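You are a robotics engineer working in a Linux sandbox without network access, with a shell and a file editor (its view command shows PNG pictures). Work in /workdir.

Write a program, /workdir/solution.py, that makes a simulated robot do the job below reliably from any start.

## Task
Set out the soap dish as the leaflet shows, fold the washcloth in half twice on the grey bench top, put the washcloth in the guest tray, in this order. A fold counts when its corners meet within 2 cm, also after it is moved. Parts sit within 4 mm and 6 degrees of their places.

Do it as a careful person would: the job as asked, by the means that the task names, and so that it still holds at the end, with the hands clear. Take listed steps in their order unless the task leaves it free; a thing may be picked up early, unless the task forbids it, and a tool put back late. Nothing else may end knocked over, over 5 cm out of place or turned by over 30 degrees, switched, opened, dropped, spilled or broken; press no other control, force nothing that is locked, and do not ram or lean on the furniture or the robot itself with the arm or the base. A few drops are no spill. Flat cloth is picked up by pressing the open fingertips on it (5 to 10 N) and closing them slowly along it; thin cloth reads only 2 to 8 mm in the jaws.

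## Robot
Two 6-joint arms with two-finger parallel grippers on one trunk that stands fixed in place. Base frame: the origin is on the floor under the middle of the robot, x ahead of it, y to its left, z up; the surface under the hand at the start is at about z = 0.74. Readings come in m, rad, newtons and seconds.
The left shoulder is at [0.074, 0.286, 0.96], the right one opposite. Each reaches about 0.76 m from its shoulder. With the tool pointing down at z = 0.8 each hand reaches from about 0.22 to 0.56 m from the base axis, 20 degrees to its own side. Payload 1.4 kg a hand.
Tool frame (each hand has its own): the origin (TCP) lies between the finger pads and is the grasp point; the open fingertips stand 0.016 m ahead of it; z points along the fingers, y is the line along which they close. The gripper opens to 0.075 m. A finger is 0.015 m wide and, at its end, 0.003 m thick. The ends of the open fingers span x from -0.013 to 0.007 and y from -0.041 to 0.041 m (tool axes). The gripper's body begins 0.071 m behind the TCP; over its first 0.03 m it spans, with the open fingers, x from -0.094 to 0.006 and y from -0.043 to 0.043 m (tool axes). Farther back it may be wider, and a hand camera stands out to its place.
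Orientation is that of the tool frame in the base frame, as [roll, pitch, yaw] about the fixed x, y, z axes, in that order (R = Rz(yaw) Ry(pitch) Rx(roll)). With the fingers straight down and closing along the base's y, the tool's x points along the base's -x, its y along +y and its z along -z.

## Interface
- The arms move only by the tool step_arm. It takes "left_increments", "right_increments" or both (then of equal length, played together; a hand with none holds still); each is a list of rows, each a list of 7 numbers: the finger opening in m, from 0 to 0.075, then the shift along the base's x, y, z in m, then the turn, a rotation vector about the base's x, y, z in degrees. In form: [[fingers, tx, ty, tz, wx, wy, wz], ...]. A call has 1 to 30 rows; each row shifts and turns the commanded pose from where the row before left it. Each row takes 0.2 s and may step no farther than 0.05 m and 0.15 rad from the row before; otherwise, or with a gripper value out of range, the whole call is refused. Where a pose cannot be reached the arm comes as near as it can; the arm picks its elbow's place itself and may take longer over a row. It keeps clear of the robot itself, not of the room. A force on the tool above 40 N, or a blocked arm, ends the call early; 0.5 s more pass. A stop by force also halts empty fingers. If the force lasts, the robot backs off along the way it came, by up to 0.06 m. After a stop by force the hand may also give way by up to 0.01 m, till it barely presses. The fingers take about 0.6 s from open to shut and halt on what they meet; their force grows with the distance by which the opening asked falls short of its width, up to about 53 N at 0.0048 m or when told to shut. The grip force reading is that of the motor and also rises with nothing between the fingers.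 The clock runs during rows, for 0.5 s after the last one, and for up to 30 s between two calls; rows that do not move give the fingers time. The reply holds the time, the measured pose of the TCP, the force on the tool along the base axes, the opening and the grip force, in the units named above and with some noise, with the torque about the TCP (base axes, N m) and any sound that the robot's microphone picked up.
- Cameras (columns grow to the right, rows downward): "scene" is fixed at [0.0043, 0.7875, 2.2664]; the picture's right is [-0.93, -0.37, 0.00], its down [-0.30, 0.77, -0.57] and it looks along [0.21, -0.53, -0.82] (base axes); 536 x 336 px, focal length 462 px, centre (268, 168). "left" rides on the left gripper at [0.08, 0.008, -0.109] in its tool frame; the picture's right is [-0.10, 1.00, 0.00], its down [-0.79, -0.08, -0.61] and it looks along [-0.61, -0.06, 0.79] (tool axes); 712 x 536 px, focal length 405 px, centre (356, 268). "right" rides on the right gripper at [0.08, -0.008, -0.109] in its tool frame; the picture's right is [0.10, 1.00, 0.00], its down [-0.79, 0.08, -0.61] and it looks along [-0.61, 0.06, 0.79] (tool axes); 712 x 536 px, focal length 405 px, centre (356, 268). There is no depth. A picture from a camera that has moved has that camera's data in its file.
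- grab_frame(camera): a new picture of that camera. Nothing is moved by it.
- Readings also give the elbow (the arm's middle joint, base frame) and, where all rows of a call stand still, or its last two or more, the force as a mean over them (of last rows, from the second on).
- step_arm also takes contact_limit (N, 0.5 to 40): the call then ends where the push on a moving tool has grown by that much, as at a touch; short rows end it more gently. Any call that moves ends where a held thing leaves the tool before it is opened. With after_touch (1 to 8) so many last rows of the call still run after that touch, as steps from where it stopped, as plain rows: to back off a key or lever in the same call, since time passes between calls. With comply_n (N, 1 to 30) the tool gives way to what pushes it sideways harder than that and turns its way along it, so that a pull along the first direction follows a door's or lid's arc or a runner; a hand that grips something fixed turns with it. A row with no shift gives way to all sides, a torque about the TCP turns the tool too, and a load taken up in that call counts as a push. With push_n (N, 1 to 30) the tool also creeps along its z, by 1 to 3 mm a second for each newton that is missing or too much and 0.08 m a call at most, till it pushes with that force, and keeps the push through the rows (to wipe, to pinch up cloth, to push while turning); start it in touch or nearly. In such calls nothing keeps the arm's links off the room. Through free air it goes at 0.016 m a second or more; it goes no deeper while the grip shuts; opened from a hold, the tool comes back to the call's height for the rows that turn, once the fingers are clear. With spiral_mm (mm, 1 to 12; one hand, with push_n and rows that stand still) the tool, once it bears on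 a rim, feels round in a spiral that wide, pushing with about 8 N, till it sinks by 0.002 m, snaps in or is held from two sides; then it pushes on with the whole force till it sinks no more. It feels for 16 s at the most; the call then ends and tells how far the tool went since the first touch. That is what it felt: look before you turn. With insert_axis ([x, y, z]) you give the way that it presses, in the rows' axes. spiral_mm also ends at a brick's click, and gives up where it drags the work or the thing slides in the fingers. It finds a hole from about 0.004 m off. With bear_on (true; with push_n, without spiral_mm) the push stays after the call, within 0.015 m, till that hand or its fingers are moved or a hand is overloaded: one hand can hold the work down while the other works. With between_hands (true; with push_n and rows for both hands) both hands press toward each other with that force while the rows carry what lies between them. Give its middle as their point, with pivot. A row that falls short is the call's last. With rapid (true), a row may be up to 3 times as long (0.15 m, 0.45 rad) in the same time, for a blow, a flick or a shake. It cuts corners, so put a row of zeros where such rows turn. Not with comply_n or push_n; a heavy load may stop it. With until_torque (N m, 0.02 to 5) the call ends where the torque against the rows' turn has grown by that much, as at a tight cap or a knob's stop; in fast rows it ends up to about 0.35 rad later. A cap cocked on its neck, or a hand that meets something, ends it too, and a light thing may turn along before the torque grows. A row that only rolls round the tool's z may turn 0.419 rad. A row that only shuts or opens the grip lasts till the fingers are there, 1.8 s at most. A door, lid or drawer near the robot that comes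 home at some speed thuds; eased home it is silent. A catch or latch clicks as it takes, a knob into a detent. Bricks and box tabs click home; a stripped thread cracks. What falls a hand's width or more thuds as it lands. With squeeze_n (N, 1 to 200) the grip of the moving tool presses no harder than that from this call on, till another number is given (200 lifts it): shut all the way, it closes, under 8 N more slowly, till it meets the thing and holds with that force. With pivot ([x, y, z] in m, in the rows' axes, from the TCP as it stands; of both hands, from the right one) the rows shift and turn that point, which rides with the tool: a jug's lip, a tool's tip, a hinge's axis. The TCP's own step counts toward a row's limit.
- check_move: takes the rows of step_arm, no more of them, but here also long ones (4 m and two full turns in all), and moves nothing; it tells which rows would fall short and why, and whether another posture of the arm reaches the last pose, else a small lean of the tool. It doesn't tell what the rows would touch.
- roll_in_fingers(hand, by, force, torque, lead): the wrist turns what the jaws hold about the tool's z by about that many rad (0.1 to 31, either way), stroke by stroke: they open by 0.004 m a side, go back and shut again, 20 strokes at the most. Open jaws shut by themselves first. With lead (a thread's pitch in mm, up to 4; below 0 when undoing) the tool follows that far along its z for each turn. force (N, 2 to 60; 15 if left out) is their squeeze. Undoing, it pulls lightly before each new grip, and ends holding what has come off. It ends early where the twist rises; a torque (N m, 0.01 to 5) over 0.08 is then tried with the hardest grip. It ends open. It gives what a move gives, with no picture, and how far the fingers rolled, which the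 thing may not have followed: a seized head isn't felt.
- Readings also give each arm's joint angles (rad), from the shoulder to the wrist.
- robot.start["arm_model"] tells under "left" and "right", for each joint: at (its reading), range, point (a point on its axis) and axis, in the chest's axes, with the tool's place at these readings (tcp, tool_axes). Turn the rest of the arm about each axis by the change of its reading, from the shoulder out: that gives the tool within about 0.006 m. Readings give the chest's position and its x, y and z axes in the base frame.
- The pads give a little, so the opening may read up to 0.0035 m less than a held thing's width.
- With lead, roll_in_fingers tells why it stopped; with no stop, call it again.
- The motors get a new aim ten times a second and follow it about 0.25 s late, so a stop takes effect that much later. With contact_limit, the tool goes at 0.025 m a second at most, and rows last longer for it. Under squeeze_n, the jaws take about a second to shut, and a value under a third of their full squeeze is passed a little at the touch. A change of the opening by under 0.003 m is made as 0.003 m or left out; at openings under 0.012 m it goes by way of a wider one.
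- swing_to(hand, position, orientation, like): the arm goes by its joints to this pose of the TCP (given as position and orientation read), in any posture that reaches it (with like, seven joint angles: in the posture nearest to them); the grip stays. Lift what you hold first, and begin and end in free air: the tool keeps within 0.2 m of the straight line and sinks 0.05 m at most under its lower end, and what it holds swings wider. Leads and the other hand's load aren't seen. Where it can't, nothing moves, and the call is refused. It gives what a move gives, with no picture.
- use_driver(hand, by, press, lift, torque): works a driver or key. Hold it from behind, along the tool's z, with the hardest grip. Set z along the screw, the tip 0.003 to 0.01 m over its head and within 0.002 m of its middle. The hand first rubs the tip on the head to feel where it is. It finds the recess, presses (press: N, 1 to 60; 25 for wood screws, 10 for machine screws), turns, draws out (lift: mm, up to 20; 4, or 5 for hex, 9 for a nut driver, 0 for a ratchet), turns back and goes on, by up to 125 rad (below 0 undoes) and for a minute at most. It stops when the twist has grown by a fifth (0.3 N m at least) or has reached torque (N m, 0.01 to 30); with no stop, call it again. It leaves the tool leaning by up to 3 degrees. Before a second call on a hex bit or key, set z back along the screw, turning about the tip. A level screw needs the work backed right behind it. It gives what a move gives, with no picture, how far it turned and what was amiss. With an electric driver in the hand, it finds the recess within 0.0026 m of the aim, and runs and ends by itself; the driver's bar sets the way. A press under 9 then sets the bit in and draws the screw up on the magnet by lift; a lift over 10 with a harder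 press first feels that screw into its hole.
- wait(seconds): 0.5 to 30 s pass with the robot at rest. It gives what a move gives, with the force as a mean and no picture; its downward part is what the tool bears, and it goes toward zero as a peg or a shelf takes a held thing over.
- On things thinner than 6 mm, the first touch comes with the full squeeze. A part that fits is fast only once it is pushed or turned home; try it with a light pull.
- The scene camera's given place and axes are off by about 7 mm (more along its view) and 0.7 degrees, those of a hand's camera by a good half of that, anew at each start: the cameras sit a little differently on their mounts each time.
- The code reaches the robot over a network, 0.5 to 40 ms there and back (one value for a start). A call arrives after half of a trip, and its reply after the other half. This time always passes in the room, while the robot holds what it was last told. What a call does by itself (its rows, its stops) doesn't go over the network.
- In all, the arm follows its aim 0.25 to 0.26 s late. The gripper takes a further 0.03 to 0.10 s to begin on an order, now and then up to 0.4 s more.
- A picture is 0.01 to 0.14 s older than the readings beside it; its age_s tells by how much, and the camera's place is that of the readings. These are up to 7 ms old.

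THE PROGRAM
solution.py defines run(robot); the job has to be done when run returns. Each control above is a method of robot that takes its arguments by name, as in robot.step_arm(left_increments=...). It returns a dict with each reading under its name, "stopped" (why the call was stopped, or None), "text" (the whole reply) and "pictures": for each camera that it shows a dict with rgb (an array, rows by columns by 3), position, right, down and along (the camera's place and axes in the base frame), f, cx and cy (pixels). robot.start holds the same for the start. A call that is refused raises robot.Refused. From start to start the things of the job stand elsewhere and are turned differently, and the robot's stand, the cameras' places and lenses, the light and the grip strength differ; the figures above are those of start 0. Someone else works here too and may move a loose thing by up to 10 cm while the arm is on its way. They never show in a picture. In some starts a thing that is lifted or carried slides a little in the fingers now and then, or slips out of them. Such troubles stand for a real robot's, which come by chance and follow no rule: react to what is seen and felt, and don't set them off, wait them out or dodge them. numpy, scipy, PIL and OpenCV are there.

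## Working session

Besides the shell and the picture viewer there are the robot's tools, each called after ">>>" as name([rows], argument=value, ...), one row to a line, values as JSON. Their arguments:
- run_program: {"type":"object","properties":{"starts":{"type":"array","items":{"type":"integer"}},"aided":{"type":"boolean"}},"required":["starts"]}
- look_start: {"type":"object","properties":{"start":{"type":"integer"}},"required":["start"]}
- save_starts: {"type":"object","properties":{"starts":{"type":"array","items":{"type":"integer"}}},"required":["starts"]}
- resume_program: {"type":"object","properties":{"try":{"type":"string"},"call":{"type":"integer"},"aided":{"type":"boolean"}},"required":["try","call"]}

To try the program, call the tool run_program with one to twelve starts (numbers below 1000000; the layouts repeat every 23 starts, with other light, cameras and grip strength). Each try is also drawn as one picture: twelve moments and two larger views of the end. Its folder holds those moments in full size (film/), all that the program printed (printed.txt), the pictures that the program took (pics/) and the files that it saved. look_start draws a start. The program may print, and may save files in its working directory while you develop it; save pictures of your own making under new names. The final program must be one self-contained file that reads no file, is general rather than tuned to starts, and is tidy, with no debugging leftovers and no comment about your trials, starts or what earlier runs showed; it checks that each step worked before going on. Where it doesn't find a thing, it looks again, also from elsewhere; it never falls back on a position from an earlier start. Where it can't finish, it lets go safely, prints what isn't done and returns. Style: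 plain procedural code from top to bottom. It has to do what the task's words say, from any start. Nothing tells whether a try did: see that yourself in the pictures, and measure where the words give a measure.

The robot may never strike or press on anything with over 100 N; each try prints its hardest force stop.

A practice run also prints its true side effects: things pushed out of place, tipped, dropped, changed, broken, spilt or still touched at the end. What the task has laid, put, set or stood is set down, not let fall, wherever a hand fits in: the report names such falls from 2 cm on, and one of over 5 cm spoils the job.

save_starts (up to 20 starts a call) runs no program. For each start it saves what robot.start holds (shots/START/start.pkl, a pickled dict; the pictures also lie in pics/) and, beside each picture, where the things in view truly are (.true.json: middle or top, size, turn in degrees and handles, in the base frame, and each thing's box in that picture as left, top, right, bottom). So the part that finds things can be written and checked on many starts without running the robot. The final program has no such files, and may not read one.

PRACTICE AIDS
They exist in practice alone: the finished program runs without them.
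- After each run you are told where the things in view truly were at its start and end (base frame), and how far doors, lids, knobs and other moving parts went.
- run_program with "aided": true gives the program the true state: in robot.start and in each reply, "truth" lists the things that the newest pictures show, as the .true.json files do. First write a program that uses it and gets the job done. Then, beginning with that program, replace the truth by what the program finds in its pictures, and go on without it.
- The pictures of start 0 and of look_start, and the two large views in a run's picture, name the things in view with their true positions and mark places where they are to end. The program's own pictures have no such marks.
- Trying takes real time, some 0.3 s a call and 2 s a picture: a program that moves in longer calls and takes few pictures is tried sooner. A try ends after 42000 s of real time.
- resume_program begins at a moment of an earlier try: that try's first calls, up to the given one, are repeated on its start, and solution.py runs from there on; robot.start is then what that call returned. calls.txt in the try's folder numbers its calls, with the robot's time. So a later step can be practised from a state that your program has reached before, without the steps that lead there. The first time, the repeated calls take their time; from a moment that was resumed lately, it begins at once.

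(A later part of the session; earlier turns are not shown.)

```bash
cd /workdir && cat src/30_survey.py
```

```text
# ------------------------------------------------------------------ looking round

def bearing(hand, point):
    away = point - ARM[hand]["point"][0]
    return np.arctan2(away[1], away[0])


def view_pose(hand, target, distance, axes, above):
    """The pose from which the camera sees the target at this angle above its axis."""
    place, camera_axes = ARM[hand]["camera"]
    return target - axes @ (distance * camera_axes @ [0, -np.sin(above), np.cos(above)] + place), axes


def go_look(hand, target, distance, swing=0.0, lean=-15 * DEG, side=0.0, above=6 * DEG, floor=0.85):
    """Takes a picture of the target from the free pose in reach that is most like the one asked."""
    park(OTHER[hand])
    costs, poses = [], []
    for farther in (0, -0.03, 0.04, 0.08, 0.13, 0.2, 0.3):
        for share in (1, 0.75, 0.5, 0.25, 0):
            for more in np.arange(-20, 56, 5) * DEG:
                axes = tool_axes(bearing(hand, target) + swing * share, lean + more, side * share)
                pose = view_pose(hand, target, distance + farther, axes, above)
                if pose[0][2] >= floor and 0.16 < pose[0][0] < 0.57 and -27 * DEG < lean + more < 35 * DEG:
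                    costs.append((farther / 0.06) ** 2 + ((1 - share) / 0.4) ** 2 + (more / (15 * DEG)) ** 2)
                    poses.append(pose)
    if not poses:
        return None
    costs = np.where(joints_for(hand, poses)[1] > 0.03, costs, np.inf)
    if np.isinf(costs.min()):
        return None
    travel(hand, poses[costs.argmin()], 0.86)
    return still_look(hand)


def still_look(hand):
    """A picture from the hand's camera once the arm has come to rest."""
    for _ in range(3):
        before = hand_pose(hand)
        set_grip(hand, ARM[hand]["grip"], 1)
        if miss(hand, before) < 0.0005:
            break
    return look(hand)


def nearest_hand(point):
    return min(HANDS, key=lambda hand: np.linalg.norm((point - ARM[hand]["point"][0])[:2]))


def turned_like(pose, model):
    """The pose or its half turn, whichever is more like the model."""
    return pose if pose[1][:, 0] @ model[1][:, 0] > 0 else compose(pose, flat_pose(0, 0, 0, np.pi))


def measure(view, name, guess, radius=0.05):
    """Measures a thing that stands upright within radius of the guess; None if it doesn't show there."""
    if view is None:
        return None
    sure = is_calibrated(view["camera"])
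    spread = np.r_[0.01, 0.01, 0.004, DEG, DEG, 5 * DEG] * (1 if sure else [2, 2, 4, 4, 4, 1])
    starts = [guess] + [turned_like(pose, guess) for pose in candidates([view], name, 2, guess[0], radius, guess[0][2])]
    if name == "tray" and name not in THINGS:
        starts += [compose(pose, flat_pose(0, 0, 0, np.pi)) for pose in starts]
    search = 0.02 if name == "tray" and not sure else 0.007
    others = {other: pose for other, pose in THINGS.items() if other not in (name, "tray")
              and np.linalg.norm(pose[0] - guess[0]) > 0.04}
    return best_fit(view, name, starts, spread, search, others, 0.42 if name == "rest" else 0.5, 150 if name == "tray" else 30)


def sight(hand, name, guess, distance, *angles, **options):
    """Goes to look at a thing on the bench, and notes it if it is there."""
    view = go_look(hand, guess[0] + 0.01 * UP, distance, *angles, **options)
    found = measure(view, name, guess, 0.07)
    if found:
        note_sight(view, name, found)
    return found and view


def overview(hand, shift=0.0):
    """Pictures of this hand's half of the work place."""
    side = 1 if hand == "left" else -1
    views = [go_look(hand, np.array([x, side * y, BENCH_Z]), distance, swing * side + shift, lean, above=14 * DEG, floor=0.89)
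             for x, y, distance, swing, lean in ((0.27, 0.15, 0.33, -0.3, -0.4), (0.50, 0.26, 0.43, 0.0, 0.0),
                                                 (0.55, 0.0, 0.45, 0.2, 0.1))]
    return [view for view in views if view]


def confirm(name, guess):
    """Whether the thing stands at the guess, in two pictures from different sides."""
    hand = "right" if name == "tray" else nearest_hand(guess[0])
    distance, floor = (0.32, 0.85) if name == "tray" else (0.23, 0.82)
    known = THINGS.pop(name, None), MARKS.pop(name, None), len(SIGHTS)
    if known[1] and apart(known[0], guess) < 0.01:
        THINGS[name], MARKS[name] = known[:2]
    if sight(hand, name, guess, distance, -20 * DEG, floor=floor):
        mark = MARKS[name]
        for swing in (40 * DEG, -55 * DEG):
            if sight(hand, name, THINGS[name], distance, swing, floor=floor) and MARKS[name] is mark:
                return True
    del SIGHTS[known[2]:]
    THINGS.pop(name, None)
    MARKS.pop(name, None)
    return False


def find(name, views=()):
    """Looks for a thing on the bench: where it was, in these views, then in new ones from elsewhere."""
    if name in THINGS and confirm(name, levelled(THINGS[name], BENCH_Z)):
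        return True
    for shift in (None, 0.0, 0.6, -0.6):
        if shift is not None:
            views = overview("left", shift) + overview("right", shift) + [look("scene")]
        for guess in candidates(views, name, 4) if views else []:
            if confirm(name, guess):
                return True
    return False


def bench_edge(views, axis, inner, outer, across):
    """The first long straight edge of the grey top on the way from inner to outer along this axis."""
    along = np.arange(inner, outer, np.sign(outer - inner) * CELL)
    grid = np.stack(np.meshgrid(along, np.arange(*across, CELL), indexing="ij"), -1)[..., ::1 - 2 * axis]
    total, weight = 0.0, 15.0
    for view in views:
        light, shown = from_above(view, view["log"], BENCH_Z, grid)
        grey = from_above(view, colourful(view), BENCH_Z, grid)[0] < 0.12
        shown = (shown[4:] > 0) & (shown[:-4] > 0) & grey[:-4]
        step = np.clip((light[4:] - light[:-4]) / 0.2, -1, 1) * shown[..., None]
        total, weight = total + abs(step.sum(1)).max(1), weight + shown.sum(1)
    score = ndimage.gaussian_filter1d(total / weight, 1.5)
    peaks = (score == ndimage.maximum_filter1d(score, 15)) & (score > 0.65 * score.max())
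    dbg("edge", axis, along[2:-2][peaks], score[peaks], score[:max(1, peaks.argmax() - 8)].max())
    return along[2 + peaks.argmax()]


def map_bench(views):
    """Notes the bench top's edges, and the cells on which something coloured lies."""
    total, weight = 0.0, 0.01
    for view in views:
        colour, shown = from_above(refresh(view), colourful(view), BENCH_Z + 0.005)
        total, weight = total + shown * (colour > 0.15), weight + shown
    BENCH["taken"] = total / weight > 0.6
    BENCH["front"] = bench_edge(views, 0, 0.38, 0.12, (-0.45, 0.2))
    BENCH["left"] = bench_edge(views, 1, 0.15, 0.55, (BENCH["front"] + 0.02, 0.75))


def survey():
    """Calibrates the cameras and arms on the tray and the parts, and finds the bench top's edges."""
    views = {hand: overview(hand) for hand in HANDS}
    park("right")
    scene = look("scene")
    for hand in HANDS:
        calibrate_camera(hand, views[hand])
    if not find("tray", [refresh(view) for view in views["left"] + views["right"]] + [scene]):
        return False
    for hand, stands in (("right", ((0.30, 45, 10, 12), (0.26, 0, 10, -15), (0.28, -50, 0, 0), (0.33, -40, -25, 12))),
                         ("left", ((0.42, 0, -20, 0), (0.36, 25, -10, 12), (0.34, -35, -10, -12), (0.28, -10, 0, 0)))):
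        for distance, *angles in stands:
            view = sight(hand, "tray", THINGS["tray"], distance, *np.array(angles) * DEG, floor=0.88 if hand == "left" else 0.85)
            views[hand] += [view] if view else []
    for hand in HANDS:
        calibrate_camera(hand, views[hand])
    calibrate()
    views = views["left"] + views["right"]
    map_bench(views)
    for name in PARTS:
        if not find(name, [refresh(view) for view in views] + [scene]):
            return False
    for hand in HANDS:
        for name in PARTS:
            if hand != nearest_hand(THINGS[name][0]):
                sight(hand, name, THINGS[name], 0.25, floor=0.85)
    map_bench(views)
    return True
```

```bash
cd /workdir && cat src/40_parts.py
```

```text
# ------------------------------------------------------------------ choosing how to take a part

LEANS = np.arange(-20, 36, 5) * DEG
SIDES = (0, -3, 3, -6, 6)   # sideways tilts that a grip may have, in degrees
GRIP_HEIGHT = {"dish": 0.008, "rest": 0.011, "soap": 0.009}   # of the fingertips above a part's foot
SEAT = {"dish": TRAY_FLOOR, "rest": TRAY_FLOOR + 0.004, "soap": TRAY_FLOOR + 0.026}   # its foot in the tray
RIM = {"dish": DECK, "rest": TRAY_FLOOR + 0.0185, "soap": TRAY_FLOOR + 0.026}          # what it has to clear


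def grip_on(name, lean, flip=0.0, side=0.0, height=0.0):
    """The fingertips' pose in a part's own frame."""
    return (max(height, GRIP_HEIGHT[name]) + 0.007 * abs(np.sin(lean))) * UP, tool_axes(flip, lean, side)


def grip_costs(hand, name, poses, sides=(0,)):
    """For each pose of a part and each lean: the cost of the best grip in reach, and its flip and side tilt."""
    choices = np.array([(flip, side * DEG) for flip in (0, np.pi) for side in sides])
    grips = [grip_on(name, lean, *choice) for lean in LEANS for choice in choices]
    tips = [compose(pose, grip) for pose in poses for grip in grips]
    room = np.minimum(joints_for(hand, tips)[1], joints_for(hand, [raised(tip, 0.035) for tip in tips])[1])
    room = room.reshape(len(poses), len(LEANS), len(choices))
    costs = (abs(choices[:, 1]) / (2 * DEG) + ((LEANS[:, None] - 5 * DEG) / (22 * DEG)) ** 2
             + np.where(room > 0.015, 0.1 / (abs(room) + 0.05), np.inf))
    return costs.min(2), choices[costs.argmin(2)]


def clearance(without):
    """For each cell of the grid, how far it is to the bench's edges and to all things but this one."""
    free = ~BENCH["taken"] & (bench_margin(GRID) > -0.015)
    for name, (position, axes) in THINGS.items():
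        if name != without:
            free &= (abs((GRID - position[:2]) @ axes[:2, :2]) > SHAPES[name]["size"][:2] / 2).any(2)
    return ndimage.distance_transform_edt(free) * CELL


def seat_of(name, tray):
    return compose(tray, flat_pose(0, POCKET_Y, SEAT[name], 0))


def at_seat(name):
    return np.linalg.norm(THINGS[name][0] - seat_of(name, THINGS["tray"])[0]) < 0.02


def plan_carry(name):
    """The hand and lean for a part, and the free spot to take it to first if it can't go to the tray at once."""
    take = {hand: grip_costs(hand, name, [THINGS[name]], SIDES)[0][0] for hand in HANDS}
    put = grip_costs("right", name, [seat_of(name, THINGS["tray"])], SIDES + (-9, 9))[0][0]
    plans = [((take["right"] + put).min(), "right", LEANS[(take["right"] + put).argmin()], None)]
    free = clearance(name)[::10, ::10]
    cells = GRID[::10, ::10]
    near = (free > 0.055) & (cells[..., 0] < 0.58) & (cells[..., 1] > THINGS["tray"][0][1])
    near &= np.linalg.norm(cells - ARM["right"]["point"][0][:2], axis=2) < 0.62
    spots = [flat_pose(*cell, BENCH_Z, yaw) for cell in cells[near] for yaw in np.arange(0, np.pi, 15 * DEG)]
    if spots and plans[0][0] > 5 and not at_seat(name):
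        there = {hand: grip_costs(hand, name, spots)[0] for hand in HANDS}
        onwards = (there["right"] + put).min(1) + np.repeat(0.1 / np.minimum(free[near], 0.08), 12)
        for hand in HANDS:
            costs = take[hand] + there[hand] + onwards[:, None]
            spot, lean = np.unravel_index(costs.argmin(), costs.shape)
            plans.append((costs.min() + 2, hand, LEANS[lean], spots[spot]))
    cost, *plan = min(plans, key=lambda plan: plan[0])
    dbg("plan", name, [(round(float(p[0]), 1), p[1], round(p[2] / DEG), p[3] and ps(p[3])) for p in plans])
    return plan if np.isfinite(cost) else None


# ------------------------------------------------------------------ moving a part

def holds(hand, name):
    return abs(ARM[hand]["width"] - SHAPES[name]["size"][1] + 0.001) < 0.006


def take_part(hand, name, lean):
    """Grips a part and lifts it a little. Gives its pose in the hand, or None."""
    pose, again = THINGS[name], at_seat(name)
    flip, side = grip_costs(hand, name, [pose], SIDES + (-9, 9))[1][0, abs(LEANS - lean).argmin()]
    height = RIM[name] + 0.003 + BENCH_Z - pose[0][2] if again else 0.0
    grip = grip_on(name, lean, flip, side, height)
    park(OTHER[hand])
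    ARM[hand]["grip"] = OPEN if again else min(OPEN, SHAPES[name]["size"][1] + 0.02)
    travel(hand, raised(compose(pose, grip), 0.045), 0.85)
    for above in (0.022, 0.0):
        found = measure(still_look(hand), name, pose, 0.02)
        if found and apart(found["pose"], pose) < 0.025:
            pose = levelled(found["pose"], found["pose"][0][2])
        elif not again:
            return back_off(hand)
        dbg("take", name, ps(pose), "hand", ps(hand_pose(hand)))
        move({hand: raised(compose(pose, grip), above)}, 0.008, 0.0015)
    MARKS.pop(name, None)
    dbg("grip at", (hand_pose(hand)[0] - compose(pose, grip)[0]) * 1000, miss(hand, compose(pose, grip)))
    set_grip(hand, 0.0, 8, squeeze_n=25)
    dbg("width", ARM[hand]["width"])
    if not holds(hand, name):
        return let_go(hand)
    held = compose(inverse(hand_pose(hand)), pose)
    move({hand: raised(hand_pose(hand), 0.03)}, 0.01)
    upright = inverse(grip_on(name, lean, flip))
    return part_in_hand(still_look(hand), name, (held[0] * [1, 0, 1], upright[1])) or let_go(hand)


def part_in_hand(view, name, held, thorough=True):
    """Measures anew how a part lies in the hand; None if it is gone."""
    if not holds(view["camera"], name):
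        return None
    part, spread = compose(view["hand"], held), np.r_[0.005, 0.003, 0.003, 1.5 * DEG, 5 * DEG, 2 * DEG]
    slips = ((0, 0), (-0.01, 0), (0.01, 0), (0, -0.2), (0, 0.2))
    for count, share in ((1, 0.6), (5, 0.42))[thorough:]:
        starts = [compose(part, (shift * X, turn(pitch * Y))) for shift, pitch in slips[:count]]
        found = best_fit(view, name, starts, spread, 0.005, {}, share, 15)
        if found:
            dbg("held", name, compose(inverse(part), found["pose"])[0] * 1000, turn_of(part[1].T @ found["pose"][1]) / DEG)
            return compose(inverse(view["hand"]), found["pose"])
    return held


def let_go(hand):
    set_grip(hand, OPEN, 4)
    back_off(hand)


def hand_for(hand, goal, held):
    """The fingertips' pose that puts the held part at the goal, tipped sideways if it is out of reach otherwise."""
    for side in (0, -2, 2, -4, 4, -6, 6, -9, 9):
        tipped = goal[0] + 0.029 * abs(side) * DEG * UP, goal[1] @ turn(side * DEG * X)
        pose = compose(tipped, inverse(held))
        if in_reach(hand, [pose, raised(pose, 0.02)], 0.005):
            return pose
    return None


def carry(hand, held, goal, height):
    """Takes the held part to this height over the goal, turned the way that is in reach. Gives that goal."""
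    def ease(end):
        pose = compose(end, inverse(held))
        facing = abs(wrap(yaw_of(pose[1]) + np.pi - bearing(hand, end[0]))) < 2.1
        return joints_for(hand, [pose])[1][0] + (hand_for(hand, end, held) is not None) + facing

    goal = max(goal, compose(goal, flat_pose(0, 0, 0, np.pi)), key=ease)
    travel(hand, raised(hand_for(hand, goal, held) or compose(goal, inverse(held)), height), 0.84)
    return goal


def set_on_bench(hand, name, held, spot):
    """Sets the held part down at a spot, or beside it if something has come to lie there."""
    for _ in range(4):
        spot = carry(hand, held, spot, 0.025)
        held = part_in_hand(still_look(hand), name, held)
        if not held:
            break
        THINGS[name] = spot
        move({hand: raised(compose(spot, inverse(held)), -0.005)}, 0.005, touching=True)
        dbg("set on bench", compose(hand_pose(hand), held)[0][2] - BENCH_Z)
        if compose(hand_pose(hand), held)[0][2] < BENCH_Z + 0.008:
            break
        BENCH["taken"] |= np.linalg.norm(GRID - spot[0][:2], axis=2) < 0.04
        cells = GRID[clearance(name) > 0.055]
        spot = np.r_[min(cells, key=lambda cell: np.linalg.norm(cell - spot[0][:2] + [0.02, 0])), BENCH_Z], spot[1]
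    let_go(hand)
    return bool(held)


def draw_nearer(name):
    """Slides a part that is out of reach towards the nearest arm, with the shut fingertips pressed on it."""
    hand, (position, axes) = nearest_hand(THINGS[name][0]), THINGS[name]
    yaw, size = bearing(hand, position), SHAPES[name]["size"]
    spot = position - 0.2 * size[0] * axes[:, 0] * (axes[:, 0] @ heading(yaw))
    spot[2] += 0.007 if name == "dish" else size[2] + 0.003
    lengthwise = tool_axes(yaw + wrap(yaw_of(axes) - yaw, np.pi))
    poses = [(spot, turn(np.cross(heading(yaw), UP) * tilt) @ lengthwise) for tilt in np.arange(15, 46, 3) * DEG]
    pose = next((pose for pose in poses if in_reach(hand, [pose, raised(pose, 0.02)], 0.15)), poses[-1])
    park(OTHER[hand])
    ARM[hand]["grip"] = OPEN
    travel(hand, (pose[0] - 0.045 * pose[1][:, 2] + 0.02 * UP, pose[1]), 0.85)
    found = measure(still_look(hand), name, THINGS[name], 0.02)
    if not found:
        return back_off(hand)
    pose = pose[0] + found["pose"][0] - position, pose[1]
    set_grip(hand, 0.0, 4, squeeze_n=25)
    move({hand: raised(pose, 0.008)}, 0.01, 0.003)
    move({hand: pose}, 0.005, touching=True)
    press([hand], 4)
    free = clearance(name)

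    def room(way):
        cells = ((position - np.outer([0.04, 0.08], heading(way)))[:, :2] - GRID[0, 0]) // CELL
        return min(*free[tuple(cells.astype(int).T)], 0.045) - 0.015 * abs(way - yaw)

    way = max(yaw + np.arange(-50, 51, 10) * DEG, key=room)
    dbg("draw", name, hand, (way - yaw) / DEG, ps(hand_pose(hand)), pose[0], pose[1][:, 2])
    move({hand: (hand_pose(hand)[0] - 0.07 * heading(way), pose[1])}, 0.005, push=4)
    dbg("drawn", ps(hand_pose(hand)))
    move({hand: (hand_pose(hand)[0] - 0.02 * pose[1][:, 2] + 0.04 * UP, pose[1])}, 0.01)
    set_grip(hand, OPEN, 3)
    MARKS.pop(name, None)
    THINGS[name] = position - 0.06 * heading(way), axes


# ------------------------------------------------------------------ seating a part

LEVEL = np.eye(3)
ASKEW = {}   # by name: how a seated part lies off its place, in the tray's axes


def around(name, tray, part=None):
    """The tray and the parts that come before this one, in their places; also this one, if its pose is given."""
    things = {"tray": tray} | {other: seat_of(other, tray) for other in PARTS[:PARTS.index(name)]}
    return things | {name: part} if part else things


def without(things, name):
    return {other: pose for other, pose in things.items() if other != name}


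def tray_in_view(view, things, anew):
    """The tray's pose as a close picture shows it; with anew it is searched for, as it may have been moved."""
    tray, spread = things["tray"], np.r_[0.003, 0.003, 0.002, 0.5 * DEG, 0.5 * DEG, 0.7 * DEG] * (2 if anew else 0.5)
    starts = [tray]
    if anew:
        starts += [turned_like(pose, tray) for pose in candidates([view], "tray", 1, tray[0], 0.12)]
        starts += [compose(tray, (shift, LEVEL)) for shift in (0.012 * Y, -0.012 * Y, 0.008 * X, -0.008 * X)]
    found = best_fit(view, "tray", starts, spread, 0.007 if anew else 0.0025, without(things, "tray"), 0.5, 40)
    dbg("tray in view", found and (compose(inverse(tray), found["pose"])[0] * 1000, turn_of(tray[1].T @ found["pose"][1]) / DEG))
    return found and found["pose"]


def tray_by_dish(view, things, anew):
    """The tray's pose as the dish in its pocket shows it."""
    spread = np.r_[0.003, 0.003, 0.002, 0.5 * DEG, 0.5 * DEG, 0.7 * DEG] * (1.5 if anew else 0.5)
    found = best_fit(view, "dish", [things["dish"]], spread, 0.005 if anew else 0.003, without(things, "dish"), 0.55, 22)
    dbg("dish in view", found and (compose(inverse(things["dish"]), found["pose"])[0] * 1000, turn_of(things["dish"][1].T @ found["pose"][1]) / DEG))
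    return found and compose(found["pose"], inverse(flat_pose(0, POCKET_Y, SEAT["dish"], 0)))


def look_at_seat(hand, name, job, anew=False):
    """Measures the held part and its seat in one picture and notes them in job; False if one of them is gone."""
    view = still_look(hand)
    job["held"] = part_in_hand(view, name, job["held"], anew)
    if not job["held"]:
        return False
    part, seen = compose(view["hand"], job["held"]), None
    if anew or name == "dish":
        seen = tray_in_view(view, around(name, job["tray"], part), anew)
    if name != "dish":
        seen = tray_by_dish(view, around(name, seen or job["tray"], part), anew) or seen
    job["tray"] = seen or job["tray"]
    seat = seat_of(name, job["tray"])
    if name == "soap":
        seat = compose(seat, (ASKEW["rest"][:3] * [0.6, 0.6, 0], yaw_matrix(0.6 * ASKEW["rest"][5])))
    job.update(part=part, seat=turned_like(seat, part))
    job["lies"] = compose(inverse(job["seat"]), part)
    dbg("lies", name, job["lies"][0] * 1000, turn_of(job["lies"][1]) / DEG, true_lie(name))
    return bool(seen) or not anew


def hand_over_seat(hand, job, lie):
    """The fingertips' pose that gives the held part this pose in its seat's frame."""
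    goal = compose(job["seat"], lie)
    return hand_for(hand, goal, job["held"]) or compose(goal, inverse(job["held"]))


def hover(hand, name, job, lie):
    move({hand: hand_over_seat(hand, job, lie)}, 0.008, 0.0015)
    return look_at_seat(hand, name, job)


def line_up(hand, name, job, lie, within):
    """Nudges the held part, at its present height, till the pictures show it over this place."""
    for _ in range(4):
        shift = job["seat"][1] @ (lie[0] - job["lies"][0]) * [1, 1, 0]
        yaw = wrap(yaw_of(lie[1]) - yaw_of(job["lies"][1]))
        astray = np.linalg.norm([*shift, 0.04 * yaw])
        if astray < within:
            break
        if astray > 0.006:
            move({hand: (hand_pose(hand)[0] + shift, yaw_matrix(yaw) @ hand_pose(hand)[1])}, 0.008, 0.0015)
        else:
            nudge(hand, job["part"][0], shift, yaw)
        if not look_at_seat(hand, name, job):
            return False
    return True


def sink(hand, name, job, heights):
    """Lowers the held part straight down, by way of these heights over its seat, and looks where it has got to."""
    start, height = hand_pose(hand), job["lies"][0][2]
    for lower in heights:
        settle(hand, raised(start, lower - height), 0.0011)
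    return look_at_seat(hand, name, job)


def lower_dish(hand, job):
    """Dips a corner of the dish into the pocket and slides it against both walls. Let go, it then drops in."""
    def dipped(corner, height):
        axes, low = turn([-8 * DEG * corner[1], 5 * DEG * corner[0], 0]), corner * SHAPES["dish"]["size"] / 2
        return low - axes @ low - 0.0045 * corner + height * UP, axes

    def ease(corner):
        pose = compose(compose(job["seat"], dipped(corner, 0.005)), inverse(job["held"]))
        return min(joints_for(hand, [pose])[1][0], 0.1) - max(np.arccos(-pose[1][2, 2]) - 25 * DEG, 0) / 4

    corner = max((x * X + y * Y for x in (1, -1) for y in (1, -1)), key=ease)
    over, inside = dipped(corner, 0.012), dipped(corner, 0.0015)
    dbg("corner", corner, ease(corner), over[0] * 1000)
    for _ in range(3):
        if not (hover(hand, "dish", job, over) and line_up(hand, "dish", job, over, 0.0015)
                and sink(hand, "dish", job, [inside[0][2]])):
            return
        low = compose(job["lies"], (corner * SHAPES["dish"]["size"] / 2, LEVEL))[0]
        dbg("low corner", low * 1000)
        if low[2] < 0.0045:
            way = corner * (SHAPES["dish"]["size"] / 2 + 0.004) - low * [1, 1, 0]
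            nudge(hand, job["part"][0], job["seat"][1] @ way * [1, 1, 0])
            dbg("pushed", look_at_seat(hand, "dish", job))
            return


def lower_rest(hand, job):
    """Lowers the rest till it is well inside the dish, with the fingertips still above the rim."""
    depth, aim = RIM["rest"] - SEAT["rest"], 0.0
    for _ in range(4):
        over = aim * X + (depth + 0.003) * UP, LEVEL
        if not (hover(hand, "rest", job, over) and line_up(hand, "rest", job, over, 0.001)):
            return
        before = job["held"]
        if not sink(hand, "rest", job, [depth, 0.0065]):
            return
        risen = (before[1].T @ job["held"][1])[2, 0]   # its front end, if the rim has tipped it in the fingers
        if abs(risen) > 0.07:
            aim -= 0.002 * np.sign(risen)
        elif job["lies"][0][2] < depth - 0.004:
            line_up(hand, "rest", job, (0 * X, LEVEL), 0.0013)
            return


def lower_soap(hand, job):
    over = 0.005 * UP, LEVEL
    if hover(hand, "soap", job, over) and line_up(hand, "soap", job, over, 0.0015) and sink(hand, "soap", job, [0.0015]):
        line_up(hand, "soap", job, over, 0.0011)


def set_in_tray(hand, name, held):
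    """Takes the held part to its seat, lines it up in pictures that show both, lowers it and lets go."""
    job, depth = {"held": held}, RIM[name] - SEAT[name]
    for last in (False, True):
        job["tray"] = THINGS["tray"]
        carry(hand, job["held"], seat_of(name, job["tray"]), depth + 0.035)
        if look_at_seat(hand, name, job, True) or not job["held"] or last:
            break
        back_off(hand)
        find_tray_with(OTHER[hand])
    if job["held"] and hover(hand, name, job, ((depth + 0.016) * UP, LEVEL)):
        {"dish": lower_dish, "rest": lower_rest, "soap": lower_soap}[name](hand, job)
    let_go(hand)
    if job["held"]:
        THINGS[name] = job["seat"]
        note_tray(job["tray"])
    return bool(job["held"])


def note_tray(pose):
    """The tray slides easily; once it has, it is a new landmark."""
    if apart(pose, THINGS["tray"], 0.1) > 0.005:
        MARKS.pop("tray", None)
        THINGS["tray"] = levelled(pose, BENCH_Z)


def find_tray_with(hand):
    """Looks for the tray near its last place, with the hand that holds nothing."""
    guess = THINGS["tray"]
    for distance in (0.42, 0.36):
        found = measure(go_look(hand, guess[0], distance, lean=-20 * DEG, floor=0.88), "tray", guess, 0.14)
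        if found:
            guess = found["pose"]
    note_tray(guess)
    park(hand)


def fits_at_seat(view, name):
    """Fits a part as if it sat in its seat, on the rim, and with each end or side on the rim.
    For each of these: the share of its edges that fit, and its shift and turn from the seat."""
    tray = tray_in_view(view, around(name, THINGS["tray"], seat_of(name, THINGS["tray"])), True)
    if not tray:
        return None
    note_tray(tray)
    if name != "dish":
        tray = tray_by_dish(view, around(name, tray, seat_of(name, tray)), True) or tray
    seat, rise, size = seat_of(name, tray), RIM[name] - SEAT[name], SHAPES[name]["size"]
    lies = [(0 * UP, LEVEL), (rise * UP, LEVEL)]
    lies += [(0.004 * way + rise / 2 * UP, turn(np.cross(way, UP) * rise / abs(way @ size))) for way in (X, -X, Y, -Y)]
    spread = np.r_[0.003, 0.003, 0.002, 1.5 * DEG, 1.5 * DEG, 3 * DEG]
    fits = [fit(view, name, compose(seat, lie), spread, 0.005, around(name, tray)) for lie in lies]
    if not all(fits):
        return None
    lies = [compose(inverse(seat), found["pose"]) for found in fits]
    return np.array([np.r_[found["share"], lie[0], turn_of(lie[1])] for found, lie in zip(fits, lies)])


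def is_seated(name):
    """Looks from two sides whether a part sits in its place, and notes where it is; None if it doesn't show there."""
    tables = []
    for swing, lean in np.array([(15, -20), (-30, 10), (50, -5)]) * DEG:
        view = go_look("right", seat_of(name, THINGS["tray"])[0], 0.2, swing, lean, above=10 * DEG, floor=0.83)
        table = fits_at_seat(view, name) if view else None
        tables += [] if table is None else [table]
        if len(tables) == 2:
            break
    if not tables:
        return None
    table = np.mean(tables, axis=0)
    best = table[np.argmax(table[:, 0] + 0.03 * (np.arange(len(table)) == 0))]
    dbg("seated", name, len(tables), table[:, 0].round(2), best[1:4] * 1000, best[4:] / DEG, true_lie(name))
    if best[0] < {"dish": 0.5, "rest": 0.3, "soap": 0.42}[name]:
        return None
    ASKEW[name] = best[1:]
    THINGS[name] = compose(seat_of(name, THINGS["tray"]), (best[1:4], turn(best[4:])))
    astray = best[1:3] - (0.5 * ASKEW["rest"][:2] if name == "soap" else 0)
    return bool(np.linalg.norm(astray) < (0.0024 if name == "soap" else 0.0032) and best[3] < 0.0035
                and np.linalg.norm(best[4:6]) < 3.2 * DEG and abs(best[6]) < 4 * DEG)


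def bring_to_tray(name):
    """Takes a part from where it is to its seat, by way of a nearer spot if need be."""
    for _ in range(7):
        plan = plan_carry(name)
        if plan:
            hand, lean, spot = plan
            held = take_part(hand, name, lean)
            if held and spot and set_on_bench(hand, name, held, spot):
                continue
            if held and not spot and set_in_tray(hand, name, held):
                return True
        else:
            draw_nearer(name)
        if not find(name):
            break
    return False


def set_out(name):
    """Sets a part in its place, and sets it anew while the pictures show it askew."""
    for _ in range(4):
        if not bring_to_tray(name):
            break
        seated = is_seated(name)
        if not seated and name != "dish" and is_seated("dish") is False and set_out("dish"):
            seated = is_seated(name)
        if seated:
            return True
        if seated is None and not find(name):
            break
    return False
```

```bash
cd /workdir && cat dev/hooks.py && cat dev/e9.py && cat dev/e11.py && cat dev/x14.py && cat dev/build.py && cat dev/pl.sh dev/cl.sh
```

```text
# ---------------- dev hooks (never in the final file)
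import pickle, os, time, json, traceback
np.set_printoptions(precision=4, suppress=True, linewidth=220)
_LOG = open('dbg.txt', 'w')
_FLOG = open('force.txt', 'w')
_T0 = time.process_time()
def dbg(*a):
    n = ROBOT['link'].n if ROBOT else 0
    print(f'[{n}]', *[(f'{x:.4f}' if isinstance(x, (float, np.floating)) else x) for x in a], file=_LOG, flush=True)
def ps(p): return f'({p[0][0]:.4f} {p[0][1]:.4f} {p[0][2]:.4f} | {yaw_of(p[1])/DEG:.1f})'
class Proxy:
    def __init__(s, robot, n=0):
        s.r = robot; s.start = robot.start; s.Refused = robot.Refused; s.n = n; s.truth = {}; s.note(robot.start)
    def note(s, r):
        for t in r.get('truth') or []:
            s.truth[t['name'] + ('' if 'centre' in t else ' top')] = t
    def __getattr__(s, name):
        f = getattr(s.r, name)
        def g(**k):
            r = f(**k); s.n += 1; s.note(r)
            if name != 'grab_frame' and 'left_contact_force' in r:
                print(s.n, round(r['time_s'], 1), *[(h[0], np.round(r[h + '_contact_force']).tolist(), np.round(np.array(r[h + '_joint angles'])[JOINTS], 2).tolist(), r[h + '_grip_width']) for h in HANDS if h + '_increments' in k], file=_FLOG, flush=True)
            if r.get('stopped') or 'out of reach' in r.get('text', ''):
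                dbg('STOP', r.get('stopped'), [l[:300] for l in r['text'].split('\n') if not l.startswith(('left_', 'right_', 'chest', 'time_s', 'stopped'))])
            for line in r.get('text', '').split('\n'):
                if 'heard' in line.lower() or 'sound' in line.lower() or 'thud' in line.lower(): dbg('SOUND', line[:200])
            return r
        return g
_NAMES = {'tray': 'guest tray', 'dish': 'soap dish', 'rest': 'slatted soap rest', 'soap': 'soap bar'}
def true_pose(n):
    t = ROBOT['link'].truth.get(_NAMES[n])
    return t and flat_pose(*t['centre'][:2], t['foot_top_z'][0], t['yaw'] * DEG)
def true_lie(n):
    p, t = true_pose(n), true_pose('tray')
    if not p or not t: return ''
    tr = ROBOT['link'].truth[_NAMES[n]]; o = compose(inverse(seat_of(n, t)), p)
    return f"TRUE {(o[0] * 1000).round(1)} yaw {wrap(yaw_of(o[1]), np.pi) / DEG:.1f} tilt {tr['tilt']}"
def true_cloth():
    t = ROBOT['link'].truth.get('washcloth')
    return t and np.array(t['own_corners'])
_VIEWS = []
_look = look
def look(camera):
    v = _look(camera); L = ROBOT['link']
    _VIEWS.append({'n': L.n, 'camera': camera, 'q': v.get('q'), 'width': v.get('width'), 'f': v['f'], 'centre': v['centre'], 'pose': v['pose'],
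                   'truth': dict(L.truth), 'error': {h: ARM[h]['error'] for h in HANDS}, 'mount': {h: ARM[h]['camera'] for h in HANDS},
                   'qs': {h: ARM[h]['q'] for h in HANDS}, 'widths': {h: ARM[h]['width'] for h in HANDS},
                   'things': dict(THINGS), 'bench': dict(BENCH)})
    v['n'] = L.n
    pickle.dump((ARM, _VIEWS), open('views.pkl', 'wb'))
    return v
def checkpoint(name):
    L = ROBOT['link']
    set_grip('left', ARM['left']['grip'], 1)
    pickle.dump((ARM, THINGS, MARKS, SIGHTS, BENCH, L.n, L.truth), open(f'state_{name}.pkl', 'wb'))
    dbg('CHECKPOINT', name, 'call', L.n, 'cpu', time.process_time() - _T0)
def restore(robot, path):
    a, t, m, s, b, n, truth = pickle.load(open(path, 'rb'))
    ARM.update(a); THINGS.update(t); MARKS.update(m); SIGHTS.extend(s); BENCH.update(b)
    ROBOT['link'] = Proxy(robot, n); ROBOT['link'].truth = truth | ROBOT['link'].truth
    for h in HANDS: ARM[h]['range'][2, 0] = 0.55; ARM[h].setdefault('bias', np.zeros(6))
    take_reading(robot.start)
def resume_state(robot, pattern):
    import glob
    best = None
    for path in glob.glob('/workdir/runs/' + pattern):
        a = pickle.load(open(path, 'rb'))[0]; ARM.update(a)
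        d = sum(np.linalg.norm(chain(h, a[h]['q'])[0][0] - np.array(robot.start[h + '_position'])) for h in HANDS)
        if best is None or d < best[0]: best = d, path
    restore(robot, best[1]); dbg('restored', best)
    return int(best[1].split('_start')[1].split('/')[0])
def start_number(): return int(os.getcwd().split('_start')[-1])
def cloth_log(tag, cam='scene'):
    t = ROBOT['link'].truth.get('washcloth')
    if not t: return ''
    look(cam); t = ROBOT['link'].truth.get('washcloth')
    c = np.array(t['own_corners']); c[:, 2] -= BENCH_Z
    d = lambda i, j: int(round(np.linalg.norm(c[i] - c[j]) * 1000))
    dbg('CLOTH', tag, (c * 1000).round().astype(int).tolist(), 'd03', d(0, 3), 'd12', d(1, 2), 'd01', d(0, 1), 'd23', d(2, 3), 'd02', d(0, 2), 'd13', d(1, 3), 'open', t['lies_open'], 'top', round(t['top_z'] - BENCH_Z, 3),
        'w', [ARM[h]['width'] for h in HANDS], 't', ROBOT['reply']['time_s'])
    return ''
def pinch_log(poses):
    out = ''
    for h, p in poses.items():
        n = hand_pose(h); d = n[0] - p[0]; close = unit(p[1][:, 1] * [1, 1, 0])
        out += f"{h[0]}: along {d @ close * 1000:.1f} across {d @ np.cross(close, UP) * 1000:.1f} z {d[2] * 1000:.1f} tilt {(np.arcsin(n[1][2, 1]) - np.arcsin(p[1][2, 1])) / DEG:.2f} yaw {turn_of(n[1] @ p[1].T)[2] / DEG:.1f} w {ARM[h]['width'] * 1000:.1f} | "
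    return out
def bx(b): return b and f"{ps(b['pose'])} size {(b['size']*1000).round()} stray {b['stray']*1000:.0f} gaps {(b['gaps']*1000).round()} corners {(b['corners'][:, :2]*1000).round().astype(int).tolist()}"
_run = globals().get('run')
def run(robot):
    _run(Proxy(robot))
STARTS = [3, 5, 7, 9, 10, 11, 2, 4, 13, 15, 16, 18]
def parts_report():
    t=true_pose('tray')
    for n in PARTS:
        p=ROBOT['link'].truth.get(_NAMES[n])
        if p and t:
            o=compose(inverse(seat_of(n,t)),true_pose(n)); print(n,(o[0]*1000).round(0),round(wrap(yaw_of(o[1]),np.pi)/DEG),p['tilt'],end='; ')
    print()
def run(robot):
    set_up(Proxy(robot))
    assert survey()
    checkpoint('survey')
    for name in PARTS:
        try: ok = set_out(name); print(name,ok,ROBOT['link'].n,end=' ')
        except Exception:
            dbg(traceback.format_exc()); print(name, 'EXC', end=' ')
            for h in HANDS: let_go(h)
        checkpoint(name)
    park('right'); look('scene')
    parts_report()
    checkpoint('parts')
    cloth_experiment(variant(STARTS.index(start_number())))
def run(robot):
    resume_state(robot, '018_start*/state_half.pkl')
    k = int(os.getcwd().split('/')[-1][:3]) - FIRST
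    c = true_cloth(); m = np.r_[c.mean(0)[:2] - [0.068, 0], BENCH_Z]
    box = {'pose': (m, np.eye(3)), 'size': np.array([0.14, 0.28])}
    TRY.update(inset=0.035, tilt2=50, take=(45, 0.016, 0.06), tow=0.07); TRY.update(PLAN[k]); print(TRY)
    second_half(box)
FIRST = 30
PLAN = [{}]
def rel_log(tag):
    look('scene'); c = true_cloth() * 1000; c[:, 2] -= 740; m = c.mean(0) * [1, 1, 0]
    g = max(np.linalg.norm((c[i] - c[j])[:2]) for i in range(4) for j in range(i)); g3 = max(np.linalg.norm(c[i] - c[j]) for i in range(4) for j in range(i)); t = ROBOT['link'].truth['washcloth']
    line = f"{tag}: xy {g:.0f} 3d {g3:.0f} at {m[:2].round().astype(int).tolist()} {(c - m).round().astype(int).tolist()} top {(t['top_z'] - BENCH_Z) * 1000:.0f}"
    dbg('REL', line); print(line); return g
def pat(hand, point, force=5):
    ARM[hand]['grip'] = 0.012
    pose = pinch_pose(hand, point, bearing(hand, point), 2 * DEG)
    if not pose: return
    travel(hand, raised(pose, 0.06), 0.84); move({hand: raised(pose, 0.016)}, 0.006, touching=True); press([hand], force); back_off(hand, 0.07)
def second_half(box):
    ok = fold_second(box); rel_log(f'quarter {ok}')
    box = {'pose': flat_pose(fold_place(SIDE / 2)[0] + 0.052, BENCH['left'] - 0.18, BENCH_Z, 0), 'size': np.array([0.145, 0.145])}
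    checkpoint('quarter')
    box = ok and turn_to_tray(box)
    if not box: return
    rel_log('turned'); park('left')
    if take_folded(box):
        tow_into_tray(); rel_log('in tray')
        well, way = way_in()
        go_look('right', well, 0.3, 0, -12 * DEG, above=16 * DEG)
        c = true_cloth().mean(0); pat('right', np.r_[(c + 0.02 * unit(well - c))[:2], well[2]]); rel_log('patted')
import sys,glob,re
# usage: build.py            -> final solution.py ;  build.py hook.py -> dev solution.py
src=''.join(open(f).read() for f in sorted(glob.glob('/workdir/src/*.py')))
if len(sys.argv)>1:
    src+='\n\n'+open('/workdir/dev/hooks.py').read()+''.join('\n'+open(f).read() for f in sys.argv[1:] if f!='-')
else:
    src=''.join(l for l in src.splitlines(True) if not re.match(r'\s*(dbg|checkpoint)\(',l))
compile(src,'solution.py','exec')
open('/workdir/solution.py','w').write(src)
#!/bin/bash
# pl.sh run from to [width]: compact parts log
awk -v a=$2 -v b=$3 '{n=substr($1,2)+0; if (n>=a && n<=b) print}' /workdir/runs/$1/dbg.txt | grep -vE "candidate|edge " | sed -E 's/np.float64//g; s/array//g; s/; the commanded.*//; s/approached as far as the arm can//; s/([0-9]\.[0-9])[0-9]*( |\])/\1\2/g; s/ +/ /g; s/\[ /[/g' | cut -c1-${4:-130}
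#!/bin/bash
# cl.sh run [width]: compact cloth log
awk '/CHECKPOINT parts/{f=1} f' /workdir/runs/$1/dbg.txt | sed -E "s/np.float64//g; s/array//g; s/.*STOP.*(left|right) hand out of reach.*the arm would meet the (other arm|robot's body).*/GUARD \1 \2/; s/; the commanded.*//; s/ +/ /g; s/\[ /[/g; s/([0-9]\.[0-9]{3})[0-9]+/\1/g; s/'place'://g; s/'inwards'://g; s/'cost'://g; s/\(hand_pose.*//" | uniq -c | sed -E 's/^ +1 //' | cut -c1-${2:-200}
```

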